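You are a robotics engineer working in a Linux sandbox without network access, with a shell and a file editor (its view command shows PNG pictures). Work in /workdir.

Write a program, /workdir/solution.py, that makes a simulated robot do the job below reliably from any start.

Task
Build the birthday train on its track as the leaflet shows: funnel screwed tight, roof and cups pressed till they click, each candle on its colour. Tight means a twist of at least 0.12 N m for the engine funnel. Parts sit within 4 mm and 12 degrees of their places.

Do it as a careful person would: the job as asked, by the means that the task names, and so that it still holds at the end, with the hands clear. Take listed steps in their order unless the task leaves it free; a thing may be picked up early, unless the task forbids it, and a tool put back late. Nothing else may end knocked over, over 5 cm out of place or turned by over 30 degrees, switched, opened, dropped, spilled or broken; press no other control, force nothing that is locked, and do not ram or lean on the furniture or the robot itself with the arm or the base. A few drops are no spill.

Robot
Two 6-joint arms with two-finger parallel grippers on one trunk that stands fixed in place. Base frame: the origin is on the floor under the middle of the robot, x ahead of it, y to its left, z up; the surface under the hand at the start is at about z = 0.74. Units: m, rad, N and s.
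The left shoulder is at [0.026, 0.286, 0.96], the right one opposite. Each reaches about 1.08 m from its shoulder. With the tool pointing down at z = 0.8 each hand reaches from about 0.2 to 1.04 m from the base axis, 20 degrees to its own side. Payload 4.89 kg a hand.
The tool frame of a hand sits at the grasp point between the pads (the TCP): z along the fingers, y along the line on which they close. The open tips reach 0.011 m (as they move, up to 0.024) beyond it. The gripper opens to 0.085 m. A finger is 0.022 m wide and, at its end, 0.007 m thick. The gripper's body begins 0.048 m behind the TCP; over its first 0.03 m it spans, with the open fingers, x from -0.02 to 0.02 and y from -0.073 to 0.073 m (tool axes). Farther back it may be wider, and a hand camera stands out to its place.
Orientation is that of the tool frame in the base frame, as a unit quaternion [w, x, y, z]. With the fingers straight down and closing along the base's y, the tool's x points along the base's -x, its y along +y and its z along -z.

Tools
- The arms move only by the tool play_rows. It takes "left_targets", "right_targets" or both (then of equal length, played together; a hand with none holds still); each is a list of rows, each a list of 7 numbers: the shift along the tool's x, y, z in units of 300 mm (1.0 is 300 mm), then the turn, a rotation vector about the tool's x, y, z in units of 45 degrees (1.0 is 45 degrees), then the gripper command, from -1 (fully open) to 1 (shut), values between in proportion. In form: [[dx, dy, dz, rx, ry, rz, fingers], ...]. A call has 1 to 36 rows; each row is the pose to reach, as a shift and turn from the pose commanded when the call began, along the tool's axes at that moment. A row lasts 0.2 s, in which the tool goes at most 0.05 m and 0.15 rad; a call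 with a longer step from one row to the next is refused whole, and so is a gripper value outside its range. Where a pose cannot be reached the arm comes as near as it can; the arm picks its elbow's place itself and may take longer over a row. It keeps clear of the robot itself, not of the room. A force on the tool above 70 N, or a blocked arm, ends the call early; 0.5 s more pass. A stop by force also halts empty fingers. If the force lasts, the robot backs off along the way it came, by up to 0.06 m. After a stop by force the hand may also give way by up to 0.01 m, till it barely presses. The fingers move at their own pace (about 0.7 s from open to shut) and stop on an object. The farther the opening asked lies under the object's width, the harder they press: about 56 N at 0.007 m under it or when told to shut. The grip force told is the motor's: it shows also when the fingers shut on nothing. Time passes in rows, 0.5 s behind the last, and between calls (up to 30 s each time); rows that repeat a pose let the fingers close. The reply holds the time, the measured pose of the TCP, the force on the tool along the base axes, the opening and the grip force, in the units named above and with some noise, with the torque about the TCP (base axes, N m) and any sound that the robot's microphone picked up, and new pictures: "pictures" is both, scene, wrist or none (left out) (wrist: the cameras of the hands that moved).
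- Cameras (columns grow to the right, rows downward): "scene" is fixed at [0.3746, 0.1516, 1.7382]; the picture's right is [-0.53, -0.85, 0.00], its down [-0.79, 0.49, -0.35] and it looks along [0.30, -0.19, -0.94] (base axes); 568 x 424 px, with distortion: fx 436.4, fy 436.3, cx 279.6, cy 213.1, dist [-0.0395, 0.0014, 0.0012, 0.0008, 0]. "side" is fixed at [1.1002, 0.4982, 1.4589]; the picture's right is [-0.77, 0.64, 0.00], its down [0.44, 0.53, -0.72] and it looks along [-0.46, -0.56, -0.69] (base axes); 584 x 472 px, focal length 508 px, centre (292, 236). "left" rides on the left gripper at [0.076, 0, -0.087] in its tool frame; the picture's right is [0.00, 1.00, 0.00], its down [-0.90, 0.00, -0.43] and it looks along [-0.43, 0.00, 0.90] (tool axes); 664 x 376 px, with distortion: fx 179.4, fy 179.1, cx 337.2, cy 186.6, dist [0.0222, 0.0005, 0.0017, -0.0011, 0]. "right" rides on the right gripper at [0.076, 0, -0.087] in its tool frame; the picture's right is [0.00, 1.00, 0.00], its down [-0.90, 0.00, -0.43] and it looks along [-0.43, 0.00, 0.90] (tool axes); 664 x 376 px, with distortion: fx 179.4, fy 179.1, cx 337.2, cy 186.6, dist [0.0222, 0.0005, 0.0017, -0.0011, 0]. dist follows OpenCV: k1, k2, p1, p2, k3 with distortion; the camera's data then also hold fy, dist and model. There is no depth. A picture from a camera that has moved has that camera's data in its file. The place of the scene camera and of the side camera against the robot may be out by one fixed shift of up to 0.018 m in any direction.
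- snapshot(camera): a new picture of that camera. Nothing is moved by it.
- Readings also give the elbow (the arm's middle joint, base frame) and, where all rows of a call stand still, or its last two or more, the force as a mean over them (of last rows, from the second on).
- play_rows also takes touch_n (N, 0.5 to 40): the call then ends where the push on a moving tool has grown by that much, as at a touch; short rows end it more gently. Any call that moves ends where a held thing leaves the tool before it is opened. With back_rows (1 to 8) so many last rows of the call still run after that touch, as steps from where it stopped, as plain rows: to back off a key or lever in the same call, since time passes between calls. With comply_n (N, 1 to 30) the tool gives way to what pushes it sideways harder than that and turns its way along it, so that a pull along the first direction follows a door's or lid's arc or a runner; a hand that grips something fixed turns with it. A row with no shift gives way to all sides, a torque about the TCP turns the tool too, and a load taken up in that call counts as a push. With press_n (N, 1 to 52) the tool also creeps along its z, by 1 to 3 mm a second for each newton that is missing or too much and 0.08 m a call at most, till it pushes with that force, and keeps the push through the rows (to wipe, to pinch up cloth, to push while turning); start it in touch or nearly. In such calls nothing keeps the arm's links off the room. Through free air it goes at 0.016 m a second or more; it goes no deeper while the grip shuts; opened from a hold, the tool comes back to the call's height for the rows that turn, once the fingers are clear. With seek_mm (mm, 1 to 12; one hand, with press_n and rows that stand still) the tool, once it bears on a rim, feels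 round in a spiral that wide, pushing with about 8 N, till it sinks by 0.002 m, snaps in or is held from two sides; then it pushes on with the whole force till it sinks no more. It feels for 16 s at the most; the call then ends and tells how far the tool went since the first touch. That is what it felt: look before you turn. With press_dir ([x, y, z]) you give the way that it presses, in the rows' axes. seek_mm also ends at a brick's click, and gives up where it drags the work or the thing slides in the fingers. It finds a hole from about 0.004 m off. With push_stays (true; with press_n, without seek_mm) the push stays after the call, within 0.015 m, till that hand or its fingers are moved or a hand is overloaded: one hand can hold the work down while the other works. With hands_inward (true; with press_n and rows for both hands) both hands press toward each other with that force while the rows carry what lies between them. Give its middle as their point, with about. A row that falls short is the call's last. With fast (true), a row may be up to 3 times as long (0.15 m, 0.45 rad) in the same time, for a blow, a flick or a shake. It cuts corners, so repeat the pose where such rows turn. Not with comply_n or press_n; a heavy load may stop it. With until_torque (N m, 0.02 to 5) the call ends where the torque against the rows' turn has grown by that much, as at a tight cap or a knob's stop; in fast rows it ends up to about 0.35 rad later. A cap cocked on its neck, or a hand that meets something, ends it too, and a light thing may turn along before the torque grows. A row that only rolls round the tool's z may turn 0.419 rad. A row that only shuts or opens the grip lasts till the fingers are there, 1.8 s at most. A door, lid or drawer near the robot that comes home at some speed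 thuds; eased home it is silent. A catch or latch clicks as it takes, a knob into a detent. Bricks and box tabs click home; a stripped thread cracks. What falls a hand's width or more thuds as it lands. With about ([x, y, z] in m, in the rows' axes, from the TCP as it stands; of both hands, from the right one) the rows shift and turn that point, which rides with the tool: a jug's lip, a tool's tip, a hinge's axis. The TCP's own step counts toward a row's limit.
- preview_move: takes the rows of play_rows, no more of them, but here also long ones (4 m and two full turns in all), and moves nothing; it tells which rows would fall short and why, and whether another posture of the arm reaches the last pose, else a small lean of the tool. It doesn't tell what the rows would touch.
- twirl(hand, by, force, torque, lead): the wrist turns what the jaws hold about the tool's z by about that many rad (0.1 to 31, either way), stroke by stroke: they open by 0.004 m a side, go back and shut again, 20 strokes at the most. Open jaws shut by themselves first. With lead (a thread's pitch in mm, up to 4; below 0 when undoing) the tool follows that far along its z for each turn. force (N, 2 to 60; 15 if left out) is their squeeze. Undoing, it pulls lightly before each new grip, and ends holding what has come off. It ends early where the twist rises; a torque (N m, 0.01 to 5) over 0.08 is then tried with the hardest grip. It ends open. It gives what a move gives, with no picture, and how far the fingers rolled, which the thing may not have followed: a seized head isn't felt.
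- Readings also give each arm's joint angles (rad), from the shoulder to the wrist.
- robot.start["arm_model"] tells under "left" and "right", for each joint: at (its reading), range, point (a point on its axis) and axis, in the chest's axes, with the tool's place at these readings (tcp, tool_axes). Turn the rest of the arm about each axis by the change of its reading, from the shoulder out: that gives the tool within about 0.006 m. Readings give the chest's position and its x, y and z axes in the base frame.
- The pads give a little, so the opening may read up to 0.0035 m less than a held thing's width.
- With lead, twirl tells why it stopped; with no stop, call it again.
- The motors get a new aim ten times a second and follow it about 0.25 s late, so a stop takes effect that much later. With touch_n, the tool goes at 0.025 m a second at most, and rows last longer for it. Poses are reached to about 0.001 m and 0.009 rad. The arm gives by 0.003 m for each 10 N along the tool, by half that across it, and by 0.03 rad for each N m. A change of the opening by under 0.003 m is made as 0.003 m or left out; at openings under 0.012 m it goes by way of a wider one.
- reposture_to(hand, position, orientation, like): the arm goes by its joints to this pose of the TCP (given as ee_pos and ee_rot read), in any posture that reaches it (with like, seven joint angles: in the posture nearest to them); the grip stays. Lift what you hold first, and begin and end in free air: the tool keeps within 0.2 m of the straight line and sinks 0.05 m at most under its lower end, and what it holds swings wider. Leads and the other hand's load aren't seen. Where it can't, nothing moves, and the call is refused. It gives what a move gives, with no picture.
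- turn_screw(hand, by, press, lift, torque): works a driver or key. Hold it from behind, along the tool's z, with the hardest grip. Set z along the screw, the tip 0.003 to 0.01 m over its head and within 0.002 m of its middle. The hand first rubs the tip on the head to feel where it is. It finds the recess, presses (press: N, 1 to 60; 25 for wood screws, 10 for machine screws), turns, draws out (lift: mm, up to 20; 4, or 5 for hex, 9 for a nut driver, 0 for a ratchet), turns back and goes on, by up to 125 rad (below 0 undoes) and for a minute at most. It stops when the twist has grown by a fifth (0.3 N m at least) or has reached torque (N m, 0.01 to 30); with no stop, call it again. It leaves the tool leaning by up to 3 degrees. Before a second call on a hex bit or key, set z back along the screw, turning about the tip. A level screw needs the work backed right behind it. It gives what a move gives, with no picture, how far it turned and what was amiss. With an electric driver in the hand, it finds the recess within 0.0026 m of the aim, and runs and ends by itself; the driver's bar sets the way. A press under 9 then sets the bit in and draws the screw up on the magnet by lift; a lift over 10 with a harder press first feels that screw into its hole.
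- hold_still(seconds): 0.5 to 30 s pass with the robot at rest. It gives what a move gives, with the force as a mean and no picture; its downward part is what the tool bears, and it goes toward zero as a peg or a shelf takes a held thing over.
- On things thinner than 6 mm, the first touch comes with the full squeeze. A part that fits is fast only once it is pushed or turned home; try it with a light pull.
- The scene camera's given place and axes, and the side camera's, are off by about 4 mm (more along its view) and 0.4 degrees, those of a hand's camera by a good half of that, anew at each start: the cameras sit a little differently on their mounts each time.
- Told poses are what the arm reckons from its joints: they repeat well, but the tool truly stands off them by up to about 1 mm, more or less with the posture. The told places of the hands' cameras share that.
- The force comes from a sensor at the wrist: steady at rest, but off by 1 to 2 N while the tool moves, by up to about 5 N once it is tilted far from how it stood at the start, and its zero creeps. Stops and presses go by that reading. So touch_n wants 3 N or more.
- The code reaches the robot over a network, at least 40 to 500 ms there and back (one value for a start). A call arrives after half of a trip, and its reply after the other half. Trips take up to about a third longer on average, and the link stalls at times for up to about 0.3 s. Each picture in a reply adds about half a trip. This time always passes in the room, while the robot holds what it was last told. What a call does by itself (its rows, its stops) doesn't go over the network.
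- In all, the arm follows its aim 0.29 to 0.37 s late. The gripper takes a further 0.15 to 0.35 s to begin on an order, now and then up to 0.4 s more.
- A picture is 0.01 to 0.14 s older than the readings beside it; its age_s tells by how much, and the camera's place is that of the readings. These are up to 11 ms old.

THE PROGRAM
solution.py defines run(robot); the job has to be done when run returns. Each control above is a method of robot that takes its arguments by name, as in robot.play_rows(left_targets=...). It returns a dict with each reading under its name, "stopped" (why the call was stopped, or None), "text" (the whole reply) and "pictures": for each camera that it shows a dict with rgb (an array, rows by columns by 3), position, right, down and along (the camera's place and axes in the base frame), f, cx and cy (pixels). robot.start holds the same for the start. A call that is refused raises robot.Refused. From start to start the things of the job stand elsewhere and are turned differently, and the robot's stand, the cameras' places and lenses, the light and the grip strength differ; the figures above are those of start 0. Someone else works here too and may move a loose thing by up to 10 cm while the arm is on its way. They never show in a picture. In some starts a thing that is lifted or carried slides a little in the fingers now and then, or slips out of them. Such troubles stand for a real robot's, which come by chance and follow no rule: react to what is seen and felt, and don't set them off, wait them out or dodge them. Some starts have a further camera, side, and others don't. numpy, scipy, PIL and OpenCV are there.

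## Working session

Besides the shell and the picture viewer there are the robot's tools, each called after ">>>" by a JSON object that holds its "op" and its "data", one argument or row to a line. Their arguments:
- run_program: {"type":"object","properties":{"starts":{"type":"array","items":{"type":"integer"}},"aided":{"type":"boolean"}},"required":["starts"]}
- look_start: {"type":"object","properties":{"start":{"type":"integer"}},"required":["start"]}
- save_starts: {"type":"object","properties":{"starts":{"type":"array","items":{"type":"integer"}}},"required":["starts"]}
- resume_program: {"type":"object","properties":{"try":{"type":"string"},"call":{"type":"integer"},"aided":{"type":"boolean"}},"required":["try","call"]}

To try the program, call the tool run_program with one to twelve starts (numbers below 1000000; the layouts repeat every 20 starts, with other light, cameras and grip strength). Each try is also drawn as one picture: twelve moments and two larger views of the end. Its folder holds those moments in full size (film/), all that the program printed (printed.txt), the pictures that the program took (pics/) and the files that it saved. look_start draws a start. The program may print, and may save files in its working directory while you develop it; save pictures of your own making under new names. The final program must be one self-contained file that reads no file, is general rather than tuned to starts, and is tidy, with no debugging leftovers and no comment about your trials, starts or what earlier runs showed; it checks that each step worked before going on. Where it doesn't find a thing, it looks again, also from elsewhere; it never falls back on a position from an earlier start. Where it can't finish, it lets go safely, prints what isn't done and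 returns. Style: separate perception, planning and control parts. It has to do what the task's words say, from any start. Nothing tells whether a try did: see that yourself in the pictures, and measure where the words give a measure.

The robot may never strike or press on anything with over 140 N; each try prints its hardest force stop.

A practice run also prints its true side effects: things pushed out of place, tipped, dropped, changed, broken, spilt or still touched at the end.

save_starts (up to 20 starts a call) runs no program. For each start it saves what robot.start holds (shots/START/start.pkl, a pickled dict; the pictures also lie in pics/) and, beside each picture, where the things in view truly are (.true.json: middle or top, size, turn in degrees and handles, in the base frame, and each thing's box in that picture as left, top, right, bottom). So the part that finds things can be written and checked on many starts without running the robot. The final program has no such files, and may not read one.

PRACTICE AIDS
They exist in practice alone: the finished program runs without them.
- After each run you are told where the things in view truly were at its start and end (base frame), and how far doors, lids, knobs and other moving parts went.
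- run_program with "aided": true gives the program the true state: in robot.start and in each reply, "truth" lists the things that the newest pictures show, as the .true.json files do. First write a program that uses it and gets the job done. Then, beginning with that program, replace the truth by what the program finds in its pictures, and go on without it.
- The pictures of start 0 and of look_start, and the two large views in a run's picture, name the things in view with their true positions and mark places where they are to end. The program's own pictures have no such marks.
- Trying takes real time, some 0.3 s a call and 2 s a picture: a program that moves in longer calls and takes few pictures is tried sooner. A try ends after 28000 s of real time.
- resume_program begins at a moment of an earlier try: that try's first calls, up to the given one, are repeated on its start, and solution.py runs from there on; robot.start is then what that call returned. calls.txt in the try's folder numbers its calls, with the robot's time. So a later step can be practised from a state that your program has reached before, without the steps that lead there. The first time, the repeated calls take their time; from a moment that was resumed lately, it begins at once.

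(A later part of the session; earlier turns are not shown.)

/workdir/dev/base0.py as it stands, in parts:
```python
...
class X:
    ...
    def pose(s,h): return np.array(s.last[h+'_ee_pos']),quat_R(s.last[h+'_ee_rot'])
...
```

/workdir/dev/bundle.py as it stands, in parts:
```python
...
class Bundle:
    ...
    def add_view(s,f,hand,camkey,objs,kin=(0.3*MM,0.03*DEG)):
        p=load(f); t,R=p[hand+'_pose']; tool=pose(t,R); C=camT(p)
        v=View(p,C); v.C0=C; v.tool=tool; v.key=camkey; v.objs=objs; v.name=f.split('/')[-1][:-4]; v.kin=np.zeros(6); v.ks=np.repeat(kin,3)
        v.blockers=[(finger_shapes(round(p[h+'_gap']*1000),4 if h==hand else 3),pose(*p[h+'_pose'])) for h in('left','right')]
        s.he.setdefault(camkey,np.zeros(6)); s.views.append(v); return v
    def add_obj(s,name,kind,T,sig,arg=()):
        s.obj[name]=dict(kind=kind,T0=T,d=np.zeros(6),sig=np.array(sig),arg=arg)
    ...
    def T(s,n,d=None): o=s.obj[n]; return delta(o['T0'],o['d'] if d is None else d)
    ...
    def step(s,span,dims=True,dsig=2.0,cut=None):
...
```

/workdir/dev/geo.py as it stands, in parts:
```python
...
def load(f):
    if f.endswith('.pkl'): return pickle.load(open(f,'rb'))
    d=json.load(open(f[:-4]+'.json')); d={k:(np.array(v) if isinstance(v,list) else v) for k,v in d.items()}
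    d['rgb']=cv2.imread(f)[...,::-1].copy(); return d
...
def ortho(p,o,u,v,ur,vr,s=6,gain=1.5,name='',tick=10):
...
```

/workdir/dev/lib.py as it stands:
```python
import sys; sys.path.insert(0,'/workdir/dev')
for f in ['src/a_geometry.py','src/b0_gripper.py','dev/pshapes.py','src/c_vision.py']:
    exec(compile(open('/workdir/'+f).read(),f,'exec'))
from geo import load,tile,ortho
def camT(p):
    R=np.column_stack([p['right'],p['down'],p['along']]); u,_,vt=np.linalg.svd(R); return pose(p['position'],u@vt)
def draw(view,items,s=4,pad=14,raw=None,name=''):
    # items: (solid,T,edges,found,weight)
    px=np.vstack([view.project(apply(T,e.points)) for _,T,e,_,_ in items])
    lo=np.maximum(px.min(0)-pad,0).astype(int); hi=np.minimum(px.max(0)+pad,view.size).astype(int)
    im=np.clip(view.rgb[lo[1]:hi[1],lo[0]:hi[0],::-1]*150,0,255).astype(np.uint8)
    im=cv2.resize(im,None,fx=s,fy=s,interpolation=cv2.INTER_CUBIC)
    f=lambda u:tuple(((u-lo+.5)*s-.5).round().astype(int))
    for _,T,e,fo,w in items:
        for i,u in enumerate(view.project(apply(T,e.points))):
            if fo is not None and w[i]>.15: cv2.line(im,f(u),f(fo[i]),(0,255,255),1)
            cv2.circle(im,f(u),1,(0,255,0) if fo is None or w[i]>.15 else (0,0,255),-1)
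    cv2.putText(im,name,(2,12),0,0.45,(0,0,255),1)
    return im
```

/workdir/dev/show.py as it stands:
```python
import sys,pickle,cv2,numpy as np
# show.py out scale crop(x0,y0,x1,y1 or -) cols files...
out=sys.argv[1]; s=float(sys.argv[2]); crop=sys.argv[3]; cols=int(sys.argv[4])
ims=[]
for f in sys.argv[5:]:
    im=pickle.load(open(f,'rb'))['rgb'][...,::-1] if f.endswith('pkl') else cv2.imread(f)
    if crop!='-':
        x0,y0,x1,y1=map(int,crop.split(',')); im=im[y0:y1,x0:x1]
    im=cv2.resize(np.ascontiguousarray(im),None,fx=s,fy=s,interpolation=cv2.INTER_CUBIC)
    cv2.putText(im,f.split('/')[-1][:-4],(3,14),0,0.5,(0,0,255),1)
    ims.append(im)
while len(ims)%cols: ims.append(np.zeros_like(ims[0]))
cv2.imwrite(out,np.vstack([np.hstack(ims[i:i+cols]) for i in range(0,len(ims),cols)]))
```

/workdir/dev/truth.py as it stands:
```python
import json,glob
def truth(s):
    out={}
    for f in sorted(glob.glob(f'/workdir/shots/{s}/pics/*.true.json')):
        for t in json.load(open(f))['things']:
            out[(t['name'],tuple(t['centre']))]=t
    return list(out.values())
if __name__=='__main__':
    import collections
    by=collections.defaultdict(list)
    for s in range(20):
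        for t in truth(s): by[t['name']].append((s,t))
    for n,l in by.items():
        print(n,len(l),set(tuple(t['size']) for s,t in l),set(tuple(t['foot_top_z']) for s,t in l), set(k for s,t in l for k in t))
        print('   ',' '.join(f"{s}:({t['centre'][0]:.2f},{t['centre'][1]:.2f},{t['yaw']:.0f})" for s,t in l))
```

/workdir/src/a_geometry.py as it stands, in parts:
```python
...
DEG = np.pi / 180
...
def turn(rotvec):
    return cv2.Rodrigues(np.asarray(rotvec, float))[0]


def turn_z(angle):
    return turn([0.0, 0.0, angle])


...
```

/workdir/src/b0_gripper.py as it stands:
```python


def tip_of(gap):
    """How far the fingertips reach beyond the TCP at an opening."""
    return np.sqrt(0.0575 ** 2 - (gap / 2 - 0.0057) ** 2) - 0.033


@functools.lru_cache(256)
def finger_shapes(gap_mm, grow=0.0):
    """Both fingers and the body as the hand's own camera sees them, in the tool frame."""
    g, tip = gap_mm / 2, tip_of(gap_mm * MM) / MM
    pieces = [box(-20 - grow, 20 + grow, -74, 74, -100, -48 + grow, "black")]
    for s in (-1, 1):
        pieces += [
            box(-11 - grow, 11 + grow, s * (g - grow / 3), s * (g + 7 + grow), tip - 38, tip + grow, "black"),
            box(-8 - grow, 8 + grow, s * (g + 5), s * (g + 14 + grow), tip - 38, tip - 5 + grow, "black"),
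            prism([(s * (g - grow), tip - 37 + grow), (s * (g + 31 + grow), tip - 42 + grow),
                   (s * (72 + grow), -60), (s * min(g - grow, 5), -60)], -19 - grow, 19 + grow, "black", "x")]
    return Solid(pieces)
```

>>> {"op": "run_program", "data": {
  "starts": [0,1,2,3,4,5,6,7,8,9]
}}

```text
start 0: the program ran to its end; ended at 23 s after 14 calls; force stops 0; side effects: none; picture: runs/006_start0/film.png
truly, at the start (base frame, m): train track middle [0.796, -0.083, 0.759], turned -90.0 degrees; engine chassis middle [0.678, 0.132, 0.774], turned -94.0 degrees; engine boiler middle [0.654, 0.27, 0.758], turned 8.0 degrees; engine cab middle [0.954, 0.198, 0.76], turned 92.0 degrees; train wagon middle [0.674, -0.013, 0.754], turned -90.0 degrees; birthday candle middle [0.732, -0.428, 0.78], turned -69.0 degrees; train wagon middle [0.537, 0.048, 0.754], turned 8.0 degrees; birthday candle middle [0.654, -0.458, 0.78], turned -69.0 degrees; train wagon middle [0.614, -0.282, 0.754], turned -38.0 degrees; birthday candle middle [0.772, -0.413, 0.78], turned -69.0 degrees; train wagon middle [0.4, 0.024, 0.754], turned -27.0 degrees; birthday candle middle [0.693, -0.443, 0.78], turned -69.0 degrees; sun figure middle [0.83, 0.306, 0.791], turned -74.0 degrees; number figure middle [0.849, 0.244, 0.791], turned -74.0 degrees; engine funnel middle [0.503, -0.171, 0.754], turned -68.0 degrees; cab roof middle [0.665, 0.345, 0.747], turned 149.0 degrees
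truly, at the end (base frame, m): train track middle [0.796, -0.083, 0.759], turned -90.0 degrees; engine chassis middle [0.678, 0.132, 0.774], turned -94.0 degrees; engine boiler middle [0.654, 0.27, 0.758], turned 8.0 degrees; engine cab middle [0.954, 0.198, 0.76], turned 92.0 degrees; train wagon middle [0.674, -0.013, 0.754], turned -90.0 degrees; birthday candle middle [0.732, -0.428, 0.78], turned -69.0 degrees; train wagon middle [0.537, 0.048, 0.754], turned 8.0 degrees; birthday candle middle [0.654, -0.458, 0.78], turned -69.0 degrees; train wagon middle [0.614, -0.282, 0.754], turned -38.0 degrees; birthday candle middle [0.772, -0.413, 0.78], turned -69.0 degrees; train wagon middle [0.4, 0.024, 0.754], turned -27.0 degrees; birthday candle middle [0.693, -0.443, 0.78], turned -69.0 degrees; sun figure middle [0.83, 0.306, 0.791], turned -74.0 degrees; number figure middle [0.849, 0.244, 0.791], turned -74.0 degrees; engine funnel middle [0.503, -0.171, 0.754], turned -68.0 degrees; cab roof middle [0.665, 0.345, 0.747], turned 149.0 degrees

start 1: the program ran to its end; ended at 25 s after 14 calls; force stops 0; side effects: none; picture: runs/006_start1/film.png
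truly, at the start (base frame, m): train track middle [0.747, -0.058, 0.759], turned -92.0 degrees; engine chassis middle [0.582, 0.35, 0.774], turned 98.0 degrees; engine boiler middle [0.81, 0.443, 0.758], turned -57.0 degrees; engine cab middle [0.647, 0.138, 0.76], turned -67.0 degrees; train wagon middle [0.582, -0.055, 0.754], turned 66.0 degrees; birthday candle middle [0.611, -0.379, 0.78], turned -86.0 degrees; train wagon middle [0.439, 0.125, 0.754], turned -47.0 degrees; birthday candle middle [0.527, -0.385, 0.78], turned -86.0 degrees; train wagon middle [0.638, -0.181, 0.754], turned -95.0 degrees; birthday candle middle [0.653, -0.376, 0.78], turned -86.0 degrees; train wagon middle [0.619, 0.065, 0.754], turned 1.0 degrees; birthday candle middle [0.569, -0.382, 0.78], turned -86.0 degrees; sun figure middle [0.786, 0.343, 0.791], turned -92.0 degrees; number figure middle [0.784, 0.278, 0.791], turned -92.0 degrees; engine funnel middle [0.408, -0.046, 0.754], turned 77.0 degrees; cab roof middle [0.409, 0.283, 0.747], turned 176.0 degrees
truly, at the end (base frame, m): train track middle [0.747, -0.058, 0.759], turned -92.0 degrees; engine chassis middle [0.582, 0.35, 0.774], turned 98.0 degrees; engine boiler middle [0.81, 0.443, 0.758], turned -57.0 degrees; engine cab middle [0.647, 0.138, 0.76], turned -67.0 degrees; train wagon middle [0.582, -0.055, 0.754], turned 66.0 degrees; birthday candle middle [0.611, -0.379, 0.78], turned -86.0 degrees; train wagon middle [0.439, 0.125, 0.754], turned -47.0 degrees; birthday candle middle [0.527, -0.385, 0.78], turned -86.0 degrees; train wagon middle [0.638, -0.181, 0.754], turned -95.0 degrees; birthday candle middle [0.653, -0.376, 0.78], turned -86.0 degrees; train wagon middle [0.619, 0.065, 0.754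], turned 1.0 degrees; birthday candle middle [0.569, -0.382, 0.78], turned -86.0 degrees; sun figure middle [0.786, 0.343, 0.791], turned -92.0 degrees; number figure middle [0.784, 0.278, 0.791], turned -92.0 degrees; engine funnel middle [0.408, -0.046, 0.754], turned 77.0 degrees; cab roof middle [0.409, 0.283, 0.747], turned 176.0 degrees

start 2: the program ran to its end; ended at 23 s after 14 calls; force stops 0; side effects: none; picture: runs/006_start2/film.png
truly, at the start (base frame, m): train track middle [0.746, -0.133, 0.759], turned -90.0 degrees; engine chassis middle [0.562, 0.135, 0.774], turned 28.0 degrees; engine boiler middle [0.839, 0.165, 0.758], turned 166.0 degrees; engine cab middle [0.668, 0.231, 0.76], turned -53.0 degrees; train wagon middle [0.454, -0.084, 0.754], turned -88.0 degrees; birthday candle middle [0.714, -0.501, 0.78], turned -91.0 degrees; train wagon middle [0.503, 0.029, 0.754], turned -162.0 degrees; birthday candle middle [0.63, -0.5, 0.78], turned -91.0 degrees; train wagon middle [0.565, -0.41, 0.754], turned -67.0 degrees; birthday candle middle [0.756, -0.502, 0.78], turned -91.0 degrees; train wagon middle [0.558, -0.205, 0.754], turned 79.0 degrees; birthday candle middle [0.672, -0.501, 0.78], turned -91.0 degrees; sun figure middle [0.74, 0.231, 0.791], turned -76.0 degrees; number figure middle [0.755, 0.168, 0.791], turned -76.0 degrees; engine funnel middle [0.672, 0.295, 0.754], turned -165.0 degrees; cab roof middle [0.544, 0.26, 0.747], turned 101.0 degrees
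truly, at the end (base frame, m): train track middle [0.746, -0.133, 0.759], turned -90.0 degrees; engine chassis middle [0.562, 0.135, 0.774], turned 28.0 degrees; engine boiler middle [0.839, 0.165, 0.758], turned 166.0 degrees; engine cab middle [0.668, 0.231, 0.76], turned -53.0 degrees; train wagon middle [0.454, -0.084, 0.754], turned -88.0 degrees; birthday candle middle [0.714, -0.501, 0.78], turned -91.0 degrees; train wagon middle [0.503, 0.029, 0.754], turned -162.0 degrees; birthday candle middle [0.63, -0.5, 0.78], turned -91.0 degrees; train wagon middle [0.565, -0.41, 0.754], turned -67.0 degrees; birthday candle middle [0.756, -0.502, 0.78], turned -91.0 degrees; train wagon middle [0.558, -0.205, 0.754], turned 79.0 degrees; birthday candle middle [0.672, -0.501, 0.78], turned -91.0 degrees; sun figure middle [0.74, 0.231, 0.791], turned -76.0 degrees; number figure middle [0.755, 0.168, 0.791], turned -76.0 degrees; engine funnel middle [0.672, 0.295, 0.754], turned -165.0 degrees; cab roof middle [0.544, 0.26, 0.747], turned 101.0 degrees

start 3: the program ran to its end; ended at 21 s after 14 calls; force stops 0; side effects: none; picture: runs/006_start3/film.png
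truly, at the start (base frame, m): train track middle [0.772, -0.082, 0.759], turned -91.0 degrees; engine chassis middle [0.664, 0.348, 0.774], turned 133.0 degrees; engine boiler middle [0.634, -0.073, 0.758], turned 5.0 degrees; engine cab middle [0.433, 0.051, 0.76], turned 146.0 degrees; train wagon middle [0.597, 0.09, 0.754], turned 70.0 degrees; birthday candle middle [0.75, -0.393, 0.78], turned -94.0 degrees; train wagon middle [0.531, -0.074, 0.754], turned 70.0 degrees; birthday candle middle [0.667, -0.387, 0.78], turned -94.0 degrees; train wagon middle [0.61, -0.19, 0.754], turned 10.0 degrees; birthday candle middle [0.792, -0.396, 0.78], turned -94.0 degrees; train wagon middle [0.627, 0.216, 0.754], turned 96.0 degrees; birthday candle middle [0.708, -0.39, 0.78], turned -94.0 degrees; sun figure middle [0.903, 0.174, 0.791], turned -60.0 degrees; number figure middle [0.936, 0.118, 0.791], turned -60.0 degrees; engine funnel middle [0.514, 0.112, 0.754], turned 151.0 degrees; cab roof middle [0.759, 0.228, 0.747], turned -131.0 degrees
truly, at the end (base frame, m): train track middle [0.772, -0.082, 0.759], turned -91.0 degrees; engine chassis middle [0.664, 0.348, 0.774], turned 133.0 degrees; engine boiler middle [0.634, -0.073, 0.758], turned 5.0 degrees; engine cab middle [0.433, 0.051, 0.76], turned 146.0 degrees; train wagon middle [0.597, 0.09, 0.754], turned 70.0 degrees; birthday candle middle [0.75, -0.393, 0.78], turned -94.0 degrees; train wagon middle [0.531, -0.074, 0.754], turned 70.0 degrees; birthday candle middle [0.667, -0.387, 0.78], turned -94.0 degrees; train wagon middle [0.61, -0.19, 0.754], turned 10.0 degrees; birthday candle middle [0.792, -0.396, 0.78], turned -94.0 degrees; train wagon middle [0.627, 0.216, 0.754], turned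 96.0 degrees; birthday candle middle [0.708, -0.39, 0.78], turned -94.0 degrees; sun figure middle [0.903, 0.174, 0.791], turned -60.0 degrees; number figure middle [0.936, 0.118, 0.791], turned -60.0 degrees; engine funnel middle [0.514, 0.112, 0.754], turned 151.0 degrees; cab roof middle [0.759, 0.228, 0.747], turned -131.0 degrees

start 4: the program ran to its end; ended at 22 s after 14 calls; force stops 0; side effects: none; picture: runs/006_start4/film.png
truly, at the start (base frame, m): train track middle [0.842, 0.02, 0.759], turned -88.0 degrees; engine chassis middle [0.499, 0.122, 0.774], turned 106.0 degrees; engine boiler middle [0.537, 0.33, 0.758], turned 124.0 degrees; engine cab middle [0.58, 0.163, 0.76], turned -73.0 degrees; train wagon middle [0.689, -0.077, 0.754], turned -167.0 degrees; birthday candle middle [0.821, -0.339, 0.78], turned -91.0 degrees; train wagon middle [0.67, 0.162, 0.754], turned -67.0 degrees; birthday candle middle [0.738, -0.338, 0.78], turned -91.0 degrees; train wagon middle [0.498, -0.263, 0.754], turned -9.0 degrees; birthday candle middle [0.863, -0.34, 0.78], turned -91.0 degrees; train wagon middle [0.653, -0.172, 0.754], turned -180.0 degrees; birthday candle middle [0.78, -0.338, 0.78], turned -91.0 degrees; sun figure middle [0.84, 0.421, 0.791], turned -88.0 degrees; number figure middle [0.842, 0.356, 0.791], turned -88.0 degrees; engine funnel middle [0.684, 0.38, 0.754], turned 82.0 degrees; cab roof middle [0.742, 0.461, 0.747], turned -51.0 degrees
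truly, at the end (base frame, m): train track middle [0.842, 0.02, 0.759], turned -88.0 degrees; engine chassis middle [0.499, 0.122, 0.774], turned 106.0 degrees; engine boiler middle [0.537, 0.33, 0.758], turned 124.0 degrees; engine cab middle [0.58, 0.163, 0.76], turned -73.0 degrees; train wagon middle [0.689, -0.077, 0.754], turned -167.0 degrees; birthday candle middle [0.821, -0.339, 0.78], turned -91.0 degrees; train wagon middle [0.67, 0.162, 0.754], turned -67.0 degrees; birthday candle middle [0.738, -0.338, 0.78], turned -91.0 degrees; train wagon middle [0.498, -0.263, 0.754], turned -9.0 degrees; birthday candle middle [0.863, -0.34, 0.78], turned -91.0 degrees; train wagon middle [0.653, -0.172, 0.754], turned -180.0 degrees; birthday candle middle [0.78, -0.338, 0.78], turned -91.0 degrees; sun figure middle [0.84, 0.421, 0.791], turned -88.0 degrees; number figure middle [0.842, 0.356, 0.791], turned -88.0 degrees; engine funnel middle [0.684, 0.38, 0.754], turned 82.0 degrees; cab roof middle [0.742, 0.461, 0.747], turned -51.0 degrees

start 5: the program ran to its end; ended at 23 s after 14 calls; force stops 0; side effects: none; picture: runs/006_start5/film.png
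truly, at the start (base frame, m): train track middle [0.788, -0.082, 0.759], turned -87.0 degrees; engine chassis middle [0.565, 0.091, 0.774], turned -166.0 degrees; engine boiler middle [0.714, 0.229, 0.758], turned 110.0 degrees; engine cab middle [0.673, 0.022, 0.76], turned -7.0 degrees; train wagon middle [0.67, -0.143, 0.754], turned -89.0 degrees; birthday candle middle [0.761, -0.462, 0.78], turned -111.0 degrees; train wagon middle [0.469, -0.172, 0.754], turned -89.0 degrees; birthday candle middle [0.683, -0.433, 0.78], turned -111.0 degrees; train wagon middle [0.666, -0.313, 0.754], turned -83.0 degrees; birthday candle middle [0.801, -0.477, 0.78], turned -111.0 degrees; train wagon middle [0.594, -0.017, 0.754], turned -79.0 degrees; birthday candle middle [0.722, -0.448, 0.78], turned -111.0 degrees; sun figure middle [0.966, 0.271, 0.791], turned -129.0 degrees; number figure middle [0.925, 0.221, 0.791], turned -129.0 degrees; engine funnel middle [0.503, -0.094, 0.754], turned 99.0 degrees; cab roof middle [0.753, 0.352, 0.747], turned -172.0 degrees
truly, at the end (base frame, m): train track middle [0.788, -0.082, 0.759], turned -87.0 degrees; engine chassis middle [0.565, 0.091, 0.774], turned -166.0 degrees; engine boiler middle [0.714, 0.229, 0.758], turned 110.0 degrees; engine cab middle [0.673, 0.022, 0.76], turned -7.0 degrees; train wagon middle [0.67, -0.143, 0.754], turned -89.0 degrees; birthday candle middle [0.761, -0.462, 0.78], turned -111.0 degrees; train wagon middle [0.469, -0.172, 0.754], turned -89.0 degrees; birthday candle middle [0.683, -0.433, 0.78], turned -111.0 degrees; train wagon middle [0.666, -0.313, 0.754], turned -83.0 degrees; birthday candle middle [0.801, -0.477, 0.78], turned -111.0 degrees; train wagon middle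 [0.594, -0.017, 0.754], turned -79.0 degrees; birthday candle middle [0.722, -0.448, 0.78], turned -111.0 degrees; sun figure middle [0.966, 0.271, 0.791], turned -129.0 degrees; number figure middle [0.925, 0.221, 0.791], turned -129.0 degrees; engine funnel middle [0.503, -0.094, 0.754], turned 99.0 degrees; cab roof middle [0.753, 0.352, 0.747], turned -172.0 degrees

start 6: the program ran to its end; ended at 23 s after 14 calls; force stops 0; side effects: none; picture: runs/006_start6/film.png
truly, at the start (base frame, m): train track middle [0.896, -0.133, 0.759], turned -90.0 degrees; engine chassis middle [0.652, 0.238, 0.774], turned -137.0 degrees; engine boiler middle [0.888, 0.304, 0.758], turned -25.0 degrees; engine cab middle [0.845, 0.149, 0.76], turned 166.0 degrees; train wagon middle [0.528, -0.106, 0.754], turned 177.0 degrees; birthday candle middle [0.859, -0.434, 0.78], turned -90.0 degrees; train wagon middle [0.75, -0.202, 0.754], turned -58.0 degrees; birthday candle middle [0.775, -0.434, 0.78], turned -90.0 degrees; train wagon middle [0.775, -0.32, 0.754], turned -88.0 degrees; birthday candle middle [0.901, -0.434, 0.78], turned -90.0 degrees; train wagon middle [0.743, 0.007, 0.754], turned -122.0 degrees; birthday candle middle [0.817, -0.434, 0.78], turned -90.0 degrees; sun figure middle [0.933, 0.223, 0.791], turned -92.0 degrees; number figure middle [0.93, 0.159, 0.791], turned -92.0 degrees; engine funnel middle [1.028, 0.22, 0.754], turned -88.0 degrees; cab roof middle [0.614, 0.117, 0.747], turned -110.0 degrees
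truly, at the end (base frame, m): train track middle [0.896, -0.133, 0.759], turned -90.0 degrees; engine chassis middle [0.652, 0.238, 0.774], turned -137.0 degrees; engine boiler middle [0.888, 0.304, 0.758], turned -25.0 degrees; engine cab middle [0.845, 0.149, 0.76], turned 166.0 degrees; train wagon middle [0.528, -0.106, 0.754], turned 177.0 degrees; birthday candle middle [0.859, -0.434, 0.78], turned -90.0 degrees; train wagon middle [0.75, -0.202, 0.754], turned -58.0 degrees; birthday candle middle [0.775, -0.434, 0.78], turned -90.0 degrees; train wagon middle [0.775, -0.32, 0.754], turned -88.0 degrees; birthday candle middle [0.901, -0.434, 0.78], turned -90.0 degrees; train wagon middle [0.743, 0.007, 0.754], turned -122.0 degrees; birthday candle middle [0.817, -0.434, 0.78], turned -90.0 degrees; sun figure middle [0.933, 0.223, 0.791], turned -92.0 degrees; number figure middle [0.93, 0.159, 0.791], turned -92.0 degrees; engine funnel middle [1.028, 0.22, 0.754], turned -88.0 degrees; cab roof middle [0.614, 0.117, 0.747], turned -110.0 degrees

start 7: the program ran to its end; ended at 26 s after 14 calls; force stops 0; side effects: none; picture: runs/006_start7/film.png
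truly, at the start (base frame, m): train track middle [0.787, -0.082, 0.759], turned -91.0 degrees; engine chassis middle [0.704, 0.36, 0.774], turned 117.0 degrees; engine boiler middle [0.511, 0.202, 0.758], turned 78.0 degrees; engine cab middle [0.673, 0.248, 0.76], turned -79.0 degrees; train wagon middle [0.472, -0.173, 0.754], turned 64.0 degrees; birthday candle middle [0.735, -0.394, 0.78], turned -67.0 degrees; train wagon middle [0.499, -0.027, 0.754], turned 38.0 degrees; birthday candle middle [0.658, -0.427, 0.78], turned -67.0 degrees; train wagon middle [0.462, -0.284, 0.754], turned 18.0 degrees; birthday candle middle [0.773, -0.377, 0.78], turned -67.0 degrees; train wagon middle [0.639, 0.015, 0.754], turned -149.0 degrees; birthday candle middle [0.696, -0.411, 0.78], turned -67.0 degrees; sun figure middle [0.916, 0.292, 0.791], turned -114.0 degrees; number figure middle [0.89, 0.233, 0.791], turned -114.0 degrees; engine funnel middle [0.796, 0.204, 0.754], turned -90.0 degrees; cab roof middle [0.674, 0.109, 0.747], turned 156.0 degrees
truly, at the end (base frame, m): train track middle [0.787, -0.082, 0.759], turned -91.0 degrees; engine chassis middle [0.704, 0.36, 0.774], turned 117.0 degrees; engine boiler middle [0.511, 0.202, 0.758], turned 78.0 degrees; engine cab middle [0.673, 0.248, 0.76], turned -79.0 degrees; train wagon middle [0.472, -0.173, 0.754], turned 64.0 degrees; birthday candle middle [0.735, -0.394, 0.78], turned -67.0 degrees; train wagon middle [0.499, -0.027, 0.754], turned 38.0 degrees; birthday candle middle [0.658, -0.427, 0.78], turned -67.0 degrees; train wagon middle [0.462, -0.284, 0.754], turned 18.0 degrees; birthday candle middle [0.773, -0.377, 0.78], turned -67.0 degrees; train wagon middle [0.639, 0.015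, 0.754], turned -149.0 degrees; birthday candle middle [0.696, -0.411, 0.78], turned -67.0 degrees; sun figure middle [0.916, 0.292, 0.791], turned -114.0 degrees; number figure middle [0.89, 0.233, 0.791], turned -114.0 degrees; engine funnel middle [0.796, 0.204, 0.754], turned -90.0 degrees; cab roof middle [0.674, 0.109, 0.747], turned 156.0 degrees

start 8: the program ran to its end; ended at 26 s after 14 calls; force stops 0; side effects: none; picture: runs/006_start8/film.png
truly, at the start (base frame, m): train track middle [0.846, 0.025, 0.759], turned -90.0 degrees; engine chassis middle [0.531, 0.19, 0.774], turned -6.0 degrees; engine boiler middle [0.777, 0.355, 0.758], turned -6.0 degrees; engine cab middle [0.913, 0.433, 0.76], turned 26.0 degrees; train wagon middle [0.727, -0.11, 0.754], turned -79.0 degrees; birthday candle middle [0.762, -0.259, 0.78], turned -91.0 degrees; train wagon middle [0.684, 0.196, 0.754], turned 76.0 degrees; birthday candle middle [0.678, -0.257, 0.78], turned -91.0 degrees; train wagon middle [0.703, 0.078, 0.754], turned 31.0 degrees; birthday candle middle [0.804, -0.259, 0.78], turned -91.0 degrees; train wagon middle [0.589, -0.121, 0.754], turned 10.0 degrees; birthday candle middle [0.72, -0.258, 0.78], turned -91.0 degrees; sun figure middle [0.954, 0.284, 0.791], turned -71.0 degrees; number figure middle [0.975, 0.222, 0.791], turned -71.0 degrees; engine funnel middle [0.552, 0.089, 0.754], turned 78.0 degrees; cab roof middle [0.729, 0.453, 0.747], turned 172.0 degrees
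truly, at the end (base frame, m): train track middle [0.846, 0.025, 0.759], turned -90.0 degrees; engine chassis middle [0.531, 0.19, 0.774], turned -6.0 degrees; engine boiler middle [0.777, 0.355, 0.758], turned -6.0 degrees; engine cab middle [0.913, 0.433, 0.76], turned 26.0 degrees; train wagon middle [0.727, -0.11, 0.754], turned -79.0 degrees; birthday candle middle [0.762, -0.259, 0.78], turned -91.0 degrees; train wagon middle [0.684, 0.196, 0.754], turned 76.0 degrees; birthday candle middle [0.678, -0.257, 0.78], turned -91.0 degrees; train wagon middle [0.703, 0.078, 0.754], turned 31.0 degrees; birthday candle middle [0.804, -0.259, 0.78], turned -91.0 degrees; train wagon middle [0.589, -0.121, 0.754], turned 10.0 degrees; birthday candle middle [0.72, -0.258, 0.78], turned -91.0 degrees; sun figure middle [0.954, 0.284, 0.791], turned -71.0 degrees; number figure middle [0.975, 0.222, 0.791], turned -71.0 degrees; engine funnel middle [0.552, 0.089, 0.754], turned 78.0 degrees; cab roof middle [0.729, 0.453, 0.747], turned 172.0 degrees

start 9: the program ran to its end; ended at 22 s after 14 calls; force stops 0; side effects: none; picture: runs/006_start9/film.png
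truly, at the start (base frame, m): train track middle [0.796, -0.083, 0.759], turned -90.0 degrees; engine chassis middle [0.632, 0.118, 0.774], turned 3.0 degrees; engine boiler middle [0.717, 0.303, 0.758], turned -26.0 degrees; engine cab middle [0.904, 0.276, 0.76], turned 75.0 degrees; train wagon middle [0.47, -0.16, 0.754], turned -138.0 degrees; birthday candle middle [0.791, -0.414, 0.78], turned -87.0 degrees; train wagon middle [0.614, 0.0, 0.754], turned 124.0 degrees; birthday candle middle [0.707, -0.418, 0.78], turned -87.0 degrees; train wagon middle [0.603, -0.317, 0.754], turned 178.0 degrees; birthday candle middle [0.833, -0.412, 0.78], turned -87.0 degrees; train wagon middle [0.491, -0.038, 0.754], turned 102.0 degrees; birthday candle middle [0.749, -0.416, 0.78], turned -87.0 degrees; sun figure middle [0.82, 0.326, 0.791], turned -74.0 degrees; number figure middle [0.838, 0.263, 0.791], turned -74.0 degrees; engine funnel middle [0.542, 0.22, 0.754], turned -121.0 degrees; cab roof middle [0.722, 0.23, 0.747], turned -66.0 degrees
truly, at the end (base frame, m): train track middle [0.796, -0.083, 0.759], turned -90.0 degrees; engine chassis middle [0.632, 0.118, 0.774], turned 3.0 degrees; engine boiler middle [0.717, 0.303, 0.758], turned -26.0 degrees; engine cab middle [0.904, 0.276, 0.76], turned 75.0 degrees; train wagon middle [0.47, -0.16, 0.754], turned -138.0 degrees; birthday candle middle [0.791, -0.414, 0.78], turned -87.0 degrees; train wagon middle [0.614, 0.0, 0.754], turned 124.0 degrees; birthday candle middle [0.707, -0.418, 0.78], turned -87.0 degrees; train wagon middle [0.603, -0.317, 0.754], turned 178.0 degrees; birthday candle middle [0.833, -0.412, 0.78], turned -87.0 degrees; train wagon middle [0.491, -0.038, 0.754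], turned 102.0 degrees; birthday candle middle [0.749, -0.416, 0.78], turned -87.0 degrees; sun figure middle [0.82, 0.326, 0.791], turned -74.0 degrees; number figure middle [0.838, 0.263, 0.791], turned -74.0 degrees; engine funnel middle [0.542, 0.22, 0.754], turned -121.0 degrees; cab roof middle [0.722, 0.23, 0.747], turned -66.0 degrees
```

```bash
cd /workdir; python dev/show.py view/a.png 1 - 2 runs/006_start6/sv{0,1,2,3,4}.pkl runs/006_start2/sv2.pkl; cat > dev/l1.py <<'E'
exec(open('/workdir/dev/lib.py').read())
import pickle
par,he,Ts=pickle.load(open('dev/fit2.pkl','rb'))
p=load('runs/002_start0/leaf0.pkl')
R=turn_z(-82.5*DEG)@turn([-30.4*DEG,0,0])
im=ortho(p,(0.8725,0.1393,.74),R[:,0],R[:,2],(-10,450),(-10,320),2.4,tick=20,gain=1.2)
cv2.imwrite('view/b.png',im)
E
python dev/l1.py
```

```text
(no output)
```

View /workdir/view/a.png

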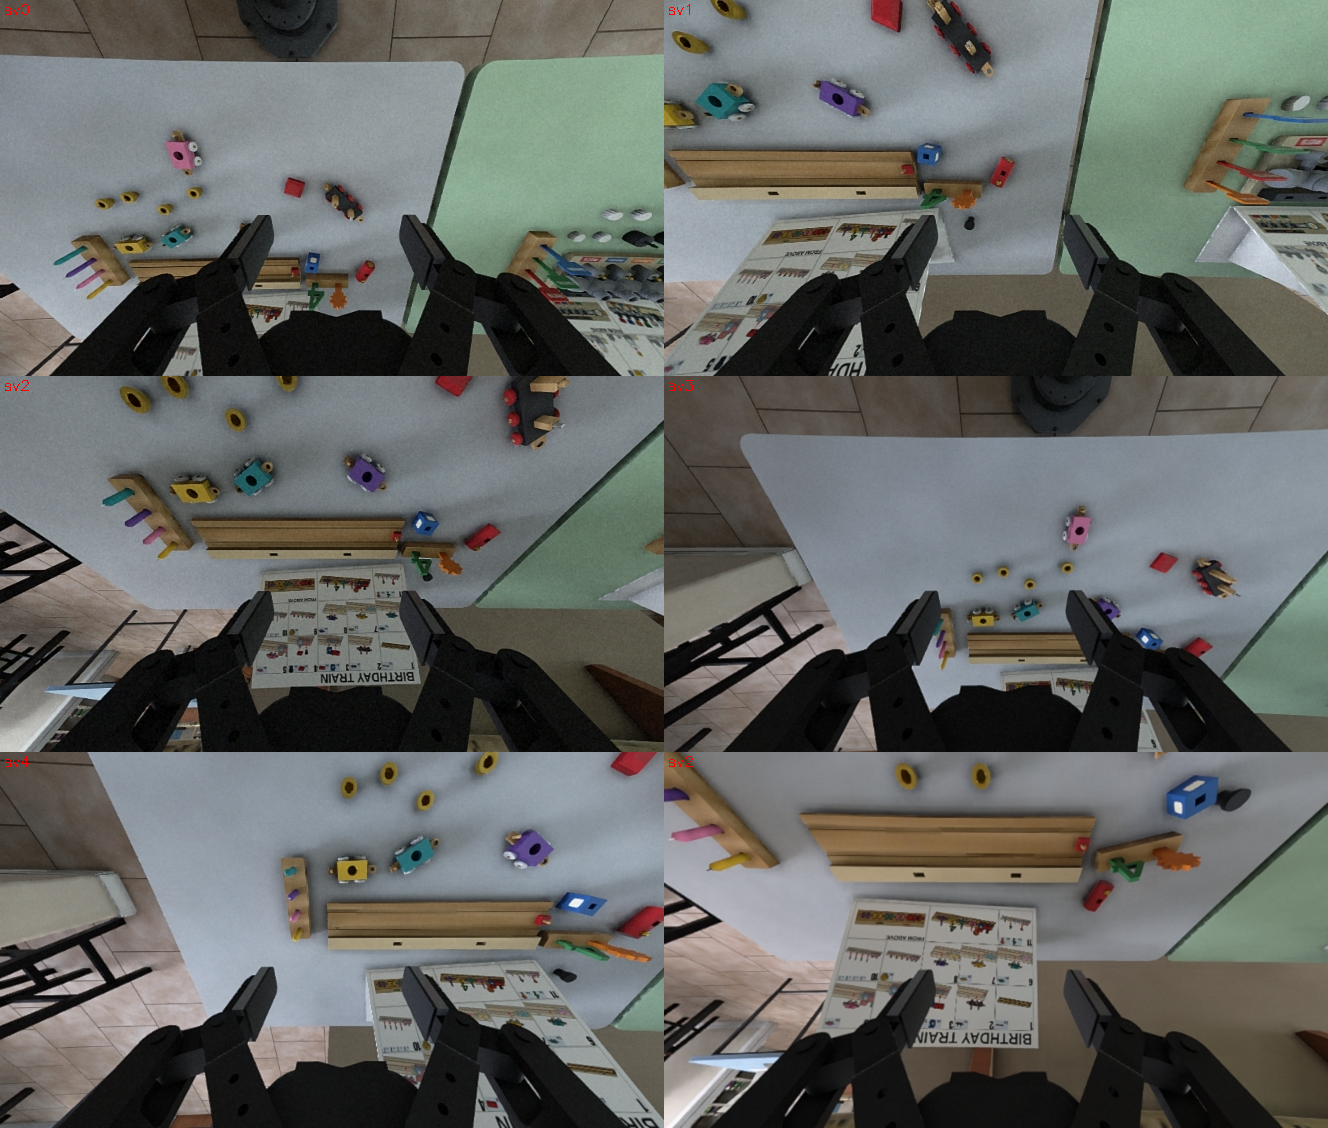

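View /workdir/view/b.png

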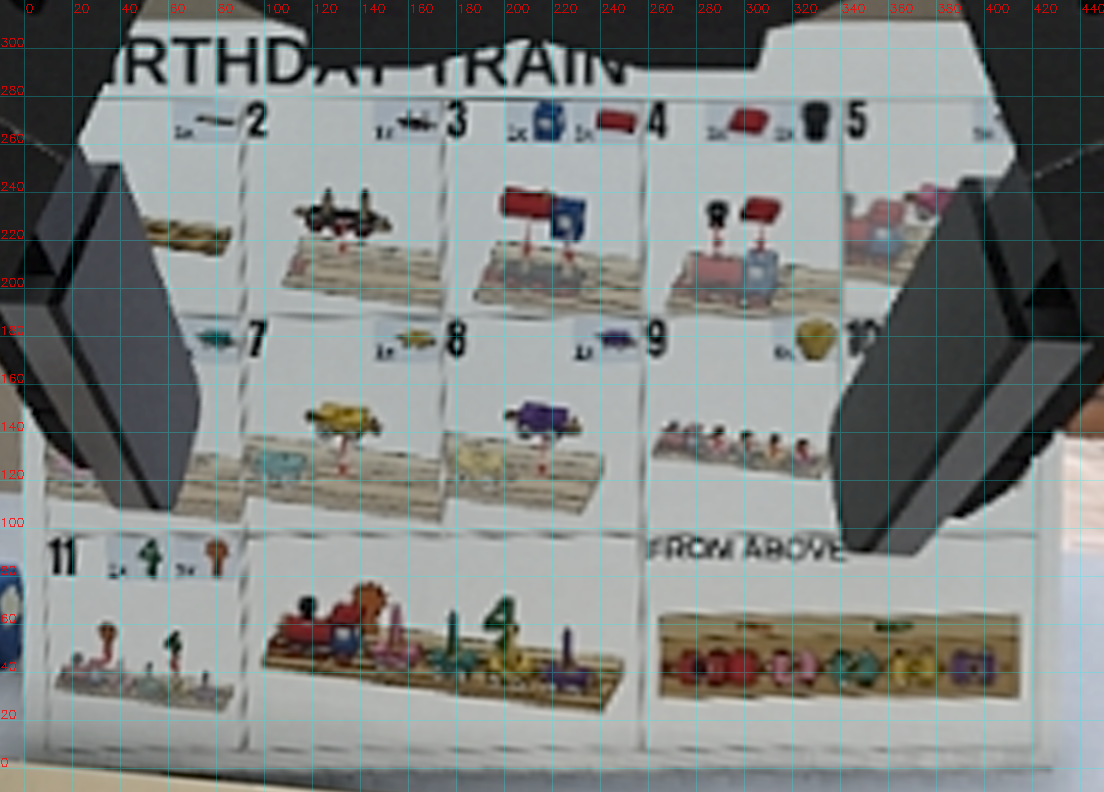

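```bash
cd /workdir; python - <<'E'
import pickle,numpy as np
for f in ['runs/005_start1/left_wagon_1.pkl','runs/005_start1/left_wagon_2.pkl','runs/005_start1/left_wagon_3.pkl']:
    p=pickle.load(open(f,'rb'))
    t,R=p['left_pose']; C=np.column_stack([p['right'],p['down'],p['along']])
    print(p['position'],p['right'],t, R.T@(p['position']-t), (R.T@C).round(4).ravel())
E
sed -n 1,12p runs/004_start1/calls.txt; head -c 1500 runs/004_start1/printed.txt; ls runs/004_start1 | tr '\n' ' '
```

```text
[0.4579 0.0542 0.8284] [-0.9657 -0.2598 -0.0011] [0.4288 0.1633 0.8005] [ 0.0767007   0.00015569 -0.08743574] [-4.000e-04 -9.020e-01 -4.316e-01  1.000e+00 -8.000e-04  8.000e-04
 -1.000e-03 -4.315e-01  9.021e-01]
[0.4275 0.104  0.8867] [-0.865   0.5018  0.0036] [0.4655 0.1709 0.7997] [ 0.07676207 -0.00037045 -0.08715536] [-4.000e-04 -9.028e-01 -4.300e-01  1.000e+00 -5.000e-04 -1.000e-04
 -1.000e-04 -4.300e-01  9.028e-01]
[0.3691 0.105  0.8285] [-0.2619  0.9651 -0.0031] [0.477  0.1354 0.8002] [ 0.07584908 -0.0010901  -0.08725359] [-9.000e-04 -9.028e-01 -4.299e-01  1.000e+00 -8.000e-04 -5.000e-04
  1.000e-04 -4.299e-01  9.029e-01]
1 1.3 s play_rows
2 3.6 s play_rows
3 3.9 s snapshot
4 7.0 s play_rows
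5 7.3 s snapshot
6 9.4 s play_rows
7 10.7 s play_rows
8 12.7 s play_rows
9 14.6 s play_rows
10 16.4 s play_rows
11 16.6 s snapshot
12 18.7 s play_rows
funnel 0.0256 36.4 [0.4, 0.0, 0.7]
funnel 0.0256
roof 0.0419 32.7 [0.4, 0.3, 0.5]
roof 0.0419
cab 0.0339 33.0 [0.1, 0.0, 0.7]
cab 0.0339
boiler 0.0328 40.0 [-0.1, 0.1, 0.4]
boiler 0.0328
wagon 0.0467 43.1 [0.2, 0.0, 0.8]
wagon 0.0467
chassis 0.0467 37.5 [0.3, -0.1, -0.1]
chassis 0.0467
sun 0.008 54.4 [0.6, 0.1, 0.3]
sun 0.008
STOP stopped in row 3 (left hand): the force on the tool changed by as much as was asked; the commanded pose now lies on the row's line, as far along as the tool got
four 0.008 54.9 [0.2, -0.2, 0.5]
four 0.008
candle 0.012 33.0 [-0.3, 0.1, 0.3]
candle 0.012
[ 0.42434588 -0.1767194   0.757     ]
cup 0.0269 43.8 [-0.6, -0.2, 0.4]
cup 0.0269
boiler_0a.pkl boiler_0b.pkl boiler_1a.pkl boiler_1b.pkl boiler_2a.pkl boiler_2b.pkl boiler_g.pkl boiler_h.pkl boiler_i.pkl cab_0a.pkl cab_0b.pkl cab_1a.pkl cab_1b.pkl cab_2a.pkl cab_2b.pkl cab_g.pkl cab_h.pkl cab_i.pkl calls.txt candle_0a.pkl candle_0b.pkl candle_1a.pkl candle_1b.pkl candle_2a.pkl candle_2b.pkl candle_g.pkl candle_h.pkl candle_i.pkl chassis_0a.pkl chassis_0b.pkl chassis_1a.pkl chassis_1b.pkl chassis_2a.pkl chassis_2b.pkl chassis_g.pkl chassis_h.pkl chassis_i.pkl cup_0a.pkl cup_0b.pkl cup_1a.pkl cup_1b.pkl cup_2a.pkl cup_2b.pkl cup_g.pkl cup_h.pkl cup_i.pkl cup_t.pkl film film.png four_0a.pkl four_0b.pkl four_1a.pkl four_1b.pkl four_2a.pkl four_2b.pkl four_g.pkl four_h.pkl four_i.pkl funnel_0a.pkl funnel_0b.pkl funnel_1a.pkl funnel_1b.pkl funnel_2a.pkl funnel_2b.pkl funnel_g.pkl funnel_h.pkl funnel_i.pkl pics printed.txt roof_0a.pkl roof_0b.pkl roof_1a.pkl roof_1b.pkl roof_2a.pkl roof_2b.pkl roof_g.pkl roof_h.pkl roof_i.pkl solution.py sun_0a.pkl sun_0b.pkl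 sun_1a.pkl sun_1b.pkl sun_2a.pkl sun_2b.pkl sun_g.pkl sun_h.pkl sun_i.pkl wagon_0a.pkl wagon_0b.pkl wagon_1a.pkl wagon_1b.pkl wagon_2a.pkl wagon_2b.pkl wagon_g.pkl wagon_h.pkl wagon_i.pkl 
```

```bash
cd /workdir; python - <<'E'
import pickle,numpy as np,glob
from scipy.spatial.transform import Rotation as Rot
np.set_printoptions(suppress=True,linewidth=200)
for s in range(4):
    d=pickle.load(open(f'shots/{s}/start.pkl','rb'))
    for h in('left','right'):
        p=d['pictures'][h]; q=d[h+'_ee_rot']; R=Rot.from_quat([*q[1:],q[0]]).as_matrix(); t=np.array(d[h+'_ee_pos'])
        print(s,h,q,(R.T@(p['position']-t)*1000).round(2),(R.T@p['along']).round(4))
for f in sorted(glob.glob('runs/005_start1/left_[wr]*.pkl')+glob.glob('runs/006_start1/sv[012].pkl')):
    p=pickle.load(open(f,'rb'))
    t,R=p['left_pose']
    print(f[-14:],((p['position']-t-R@[.076,0,-.087])*1000).round(2), (R.T@(p['position']-t)*1000).round(2))
E
```

```text
0 left [0.0, -0.001, 1.0, 0.0] [ 75.4   -0.85 -86.9 ] [-0.4308 -0.0004  0.9024]
0 right [0.0, -0.001, 1.0, 0.0] [ 77.     0.05 -87.  ] [-0.4302 -0.0004  0.9028]
1 left [0.0, -0.001, 1.0, 0.0] [ 75.9   -1.05 -86.9 ] [-0.4311  0.0003  0.9024]
1 right [0.001, -0.001, 1.0, -0.002] [ 77.02   0.61 -87.16] [-0.4299  0.0014  0.9029]
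2 left [0.0, 0.0, 1.0, 0.0] [ 74.5  -0.2 -87.1] [-0.4298  0.0009  0.903 ]
2 right [0.0, 0.0, 1.0, 0.0] [ 76.7  -1.9 -87.1] [-0.4295  0.0013  0.9031]
3 left [-0.001, 0.0, 1.0, 0.0] [ 76.37   0.5  -86.85] [-0.4303 -0.0001  0.9026]
3 right [0.001, 0.002, 1.0, 0.0] [ 74.93   0.8  -87.05] [-0.4292  0.0005  0.9033]
eft_roof_0.pkl [-0.39 -1.37  0.22] [ 74.62   0.35 -87.23]
eft_roof_1.pkl [ 0.17 -1.11  0.17] [ 74.99  -0.13 -86.49]
eft_roof_2.pkl [ 0.2  -0.83  0.18] [ 75.4   -0.62 -87.18]
eft_roof_3.pkl [ 0.29 -1.01  0.03] [ 75.97  -1.05 -87.02]
eft_roof_4.pkl [ 0.03 -0.93 -0.22] [ 76.79  -0.48 -86.78]
eft_roof_5.pkl [ 0.14 -0.69  0.12] [ 76.5    0.04 -87.5 ]
eft_roof_6.pkl [-0.24 -0.81  0.19] [ 76.2    0.82 -87.19]
ft_wagon_0.pkl [-0.17 -0.48  0.29] [ 76.1    0.5  -87.29]
ft_wagon_1.pkl [ 0.06 -0.84 -0.04] [ 76.7    0.16 -87.44]
ft_wagon_2.pkl [-0.06 -0.85  0.15] [ 76.76  -0.37 -87.16]
ft_wagon_3.pkl [ 0.27 -1.06  0.3 ] [ 75.85  -1.09 -87.25]
ft_wagon_4.pkl [ 0.02 -1.4   0.31] [ 75.28  -1.2  -87.31]
ft_wagon_5.pkl [ 0.18 -1.61  0.47] [ 74.42  -0.24 -86.46]
ft_wagon_6.pkl [-0.18 -1.23 -0.17] [ 74.84   0.45 -86.82]
start1/sv0.pkl [ 0.27 -0.9  -0.05] [ 75.73  -0.9  -86.95]
start1/sv1.pkl [ 0.48 -0.85 -0.15] [ 75.52  -0.85 -86.85]
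start1/sv2.pkl [ 0.35 -0.61 -0.06] [ 75.7   -0.62 -86.82]
```

```bash
cd /workdir; cat dev/fit2.py; cat > dev/fit4.py <<'E'
exec(open('/workdir/dev/bundle.py').read())
from truth import truth
np.set_printoptions(suppress=True,linewidth=200)
par,he,Ts=pickle.load(open('dev/fit2.pkl','rb'))
for k in par: PAR[k].update(par[k])
print(list(Ts))
for mode in (0,1):
    B=Bundle(); flat=[5*MM,5*MM,1*MM,1e-6,1e-6,5*DEG]
    for n in ['roof','wagon','funnel','cab','boiler','chassis']:
        key=n if n in Ts else [k for k in Ts if k.startswith(n)][0]
        B.add_obj(n,n,Ts[key],flat,('teal',) if n=='wagon' else ())
        for k in range(7):
            v=B.add_view(f'runs/005_start1/left_{n}_{k}.pkl','left','L',[n])
            if mode:
                M=np.array([[0,1,0],[-.9028,0,-.43],[-.43,0,.9028]]).T
                Rt=v.C0[:3,:3]@M.T
                v.C0=pose(v.tool[:3,3]+Rt@[.076,0,-.087],v.C0[:3,:3])
    for sp_ in (6,4,3,3): B.step(sp_,False)
    print('mode',mode,(B.he['L'][:3]/MM).round(2),(B.he['L'][3:]/DEG).round(3),'kin rms',(np.array([v.kin[:3] for v in B.views]).std(0)/MM).round(3))
    for n in B.obj: print(n,B.T(n)[:3,3].round(4))
E
python dev/fit4.py
```

```text
exec(open('/workdir/dev/bundle.py').read())
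par,he,Ts=pickle.load(open('dev/fit1.pkl','rb'))
for k in ['roof','wagon','funnel','cup','cab','chassis','boiler']: PAR[k].update(par[k])
B=Bundle(); flat=[5*MM,5*MM,1e-6,1e-6,1e-6,5*DEG]; rnd=flat[:5]+[1e-6]
P=lambda x,y,a,z=0:pose((x,y,.74+z),turn_z(a*DEG))
for n in ['roof','wagon','funnel','cup','cab','chassis','boiler']:
    B.add_obj(n,n,Ts[n],rnd if n in('funnel','cup') else flat,('teal',) if n=='wagon' else ())
    for k in range(7): B.add_view(f'runs/005_start1/left_{n}_{k}.pkl','left','L1',[n])
B.add_obj('wagon2','wagon',Ts['wagon2'],flat,('yellow',))
for k in range(7): B.add_view(f'runs/005_start1/right_wagon_{k}.pkl','right','R1',['wagon2'])
B.he.update(he)
B.add_obj('track','track',P(.747,-.058,-92)@pose((-.228,-.014,0)),flat)
lean=[3*MM,3*MM,1e-6,.5*DEG,.5*DEG,3*DEG]
B.add_obj('sun','sun',P(.786,.343,-92,.005),lean); B.add_obj('four','four',P(.784,.278,-92,.005)@pose((.005,0,0)),lean)
B.add_obj('frack','frack',P(.785,.308,-92),flat); B.add_obj('crack','crack',P(.590,-.3805,4),flat)
for c,x,y in [('teal',.527,-.385),('purple',.569,-.382),('pink',.611,-.379),('yellow',.653,-.376)]: B.add_obj(c,'candle',P(x,y,0,.005),lean[:5]+[1e-6],(c,))
for k in range(7):
    B.add_view(f'runs/005_start1/left_figs_{k}.pkl','left','L1',['sun','four','frack'])
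    B.add_view(f'runs/005_start1/left_buffer_{k}.pkl','left','L1',['track','cab'])
    B.add_view(f'runs/005_start1/left_slot_{k}.pkl','left','L1',['track','cab'])
    B.add_view(f'runs/005_start1/right_slot_{k}.pkl','right','R1',['track','wagon2'])
    B.add_view(f'runs/005_start1/right_crack_{k}.pkl','right','R1',['crack','teal','purple','pink','yellow'])
B.free=dict(frack=['s0','s1'],crack=['s'])
for sp_,d in [(8,0),(7,1),(6,1),(5,1),(4,1),(3,1),(3,1),(2,1),(2,1)]: B.step(sp_,d)
B.report()
pickle.dump((PAR,B.he,{k:B.T(k) for k in B.obj}),open('dev/fit2.pkl','wb'))
B.show(['left_figs_1','left_figs_3','right_crack_1','right_crack_2'],'view/a.png',4,2)
B.show(['left_buffer_3','left_buffer_5','right_slot_2','left_slot_3'],'view/b.png',2,1.5)
['roof', 'wagon', 'funnel', 'cup', 'cab', 'chassis', 'boiler', 'wagon2', 'track', 'sun', 'four', 'frack', 'crack', 'teal', 'purple', 'pink', 'yellow']
span 6 n 5840 rms 1.209 mad 1.033
span 4 n 8757 rms 0.464 mad 0.292
span 3 n 9006 rms 0.3 mad 0.152
span 3 n 9109 rms 0.284 mad 0.14
mode 0 [1.22 0.94 0.61] [-0.144 -0.067  0.257] kin rms [0.117 0.137 0.136]
roof [0.4092 0.2825 0.7399]
wagon [0.4402 0.1244 0.7399]
funnel [ 0.4085 -0.0469  0.7397]
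cab [0.6477 0.1367 0.7399]
boiler [0.8087 0.4452 0.7396]
chassis [0.5824 0.3498 0.7399]
span 6 n 6589 rms 1.081 mad 0.84
span 4 n 8955 rms 0.451 mad 0.251
span 3 n 9023 rms 0.297 mad 0.151
span 3 n 9104 rms 0.287 mad 0.138
mode 1 [0.88 0.8  0.64] [-0.166 -0.061  0.216] kin rms [0.157 0.131 0.123]
roof [0.4092 0.2833 0.7398]
wagon [0.4402 0.1254 0.7398]
funnel [ 0.4085 -0.0458  0.7397]
cab [0.6478 0.1377 0.7398]
boiler [0.8087 0.4462 0.7394]
chassis [0.5824 0.3507 0.7398]
```

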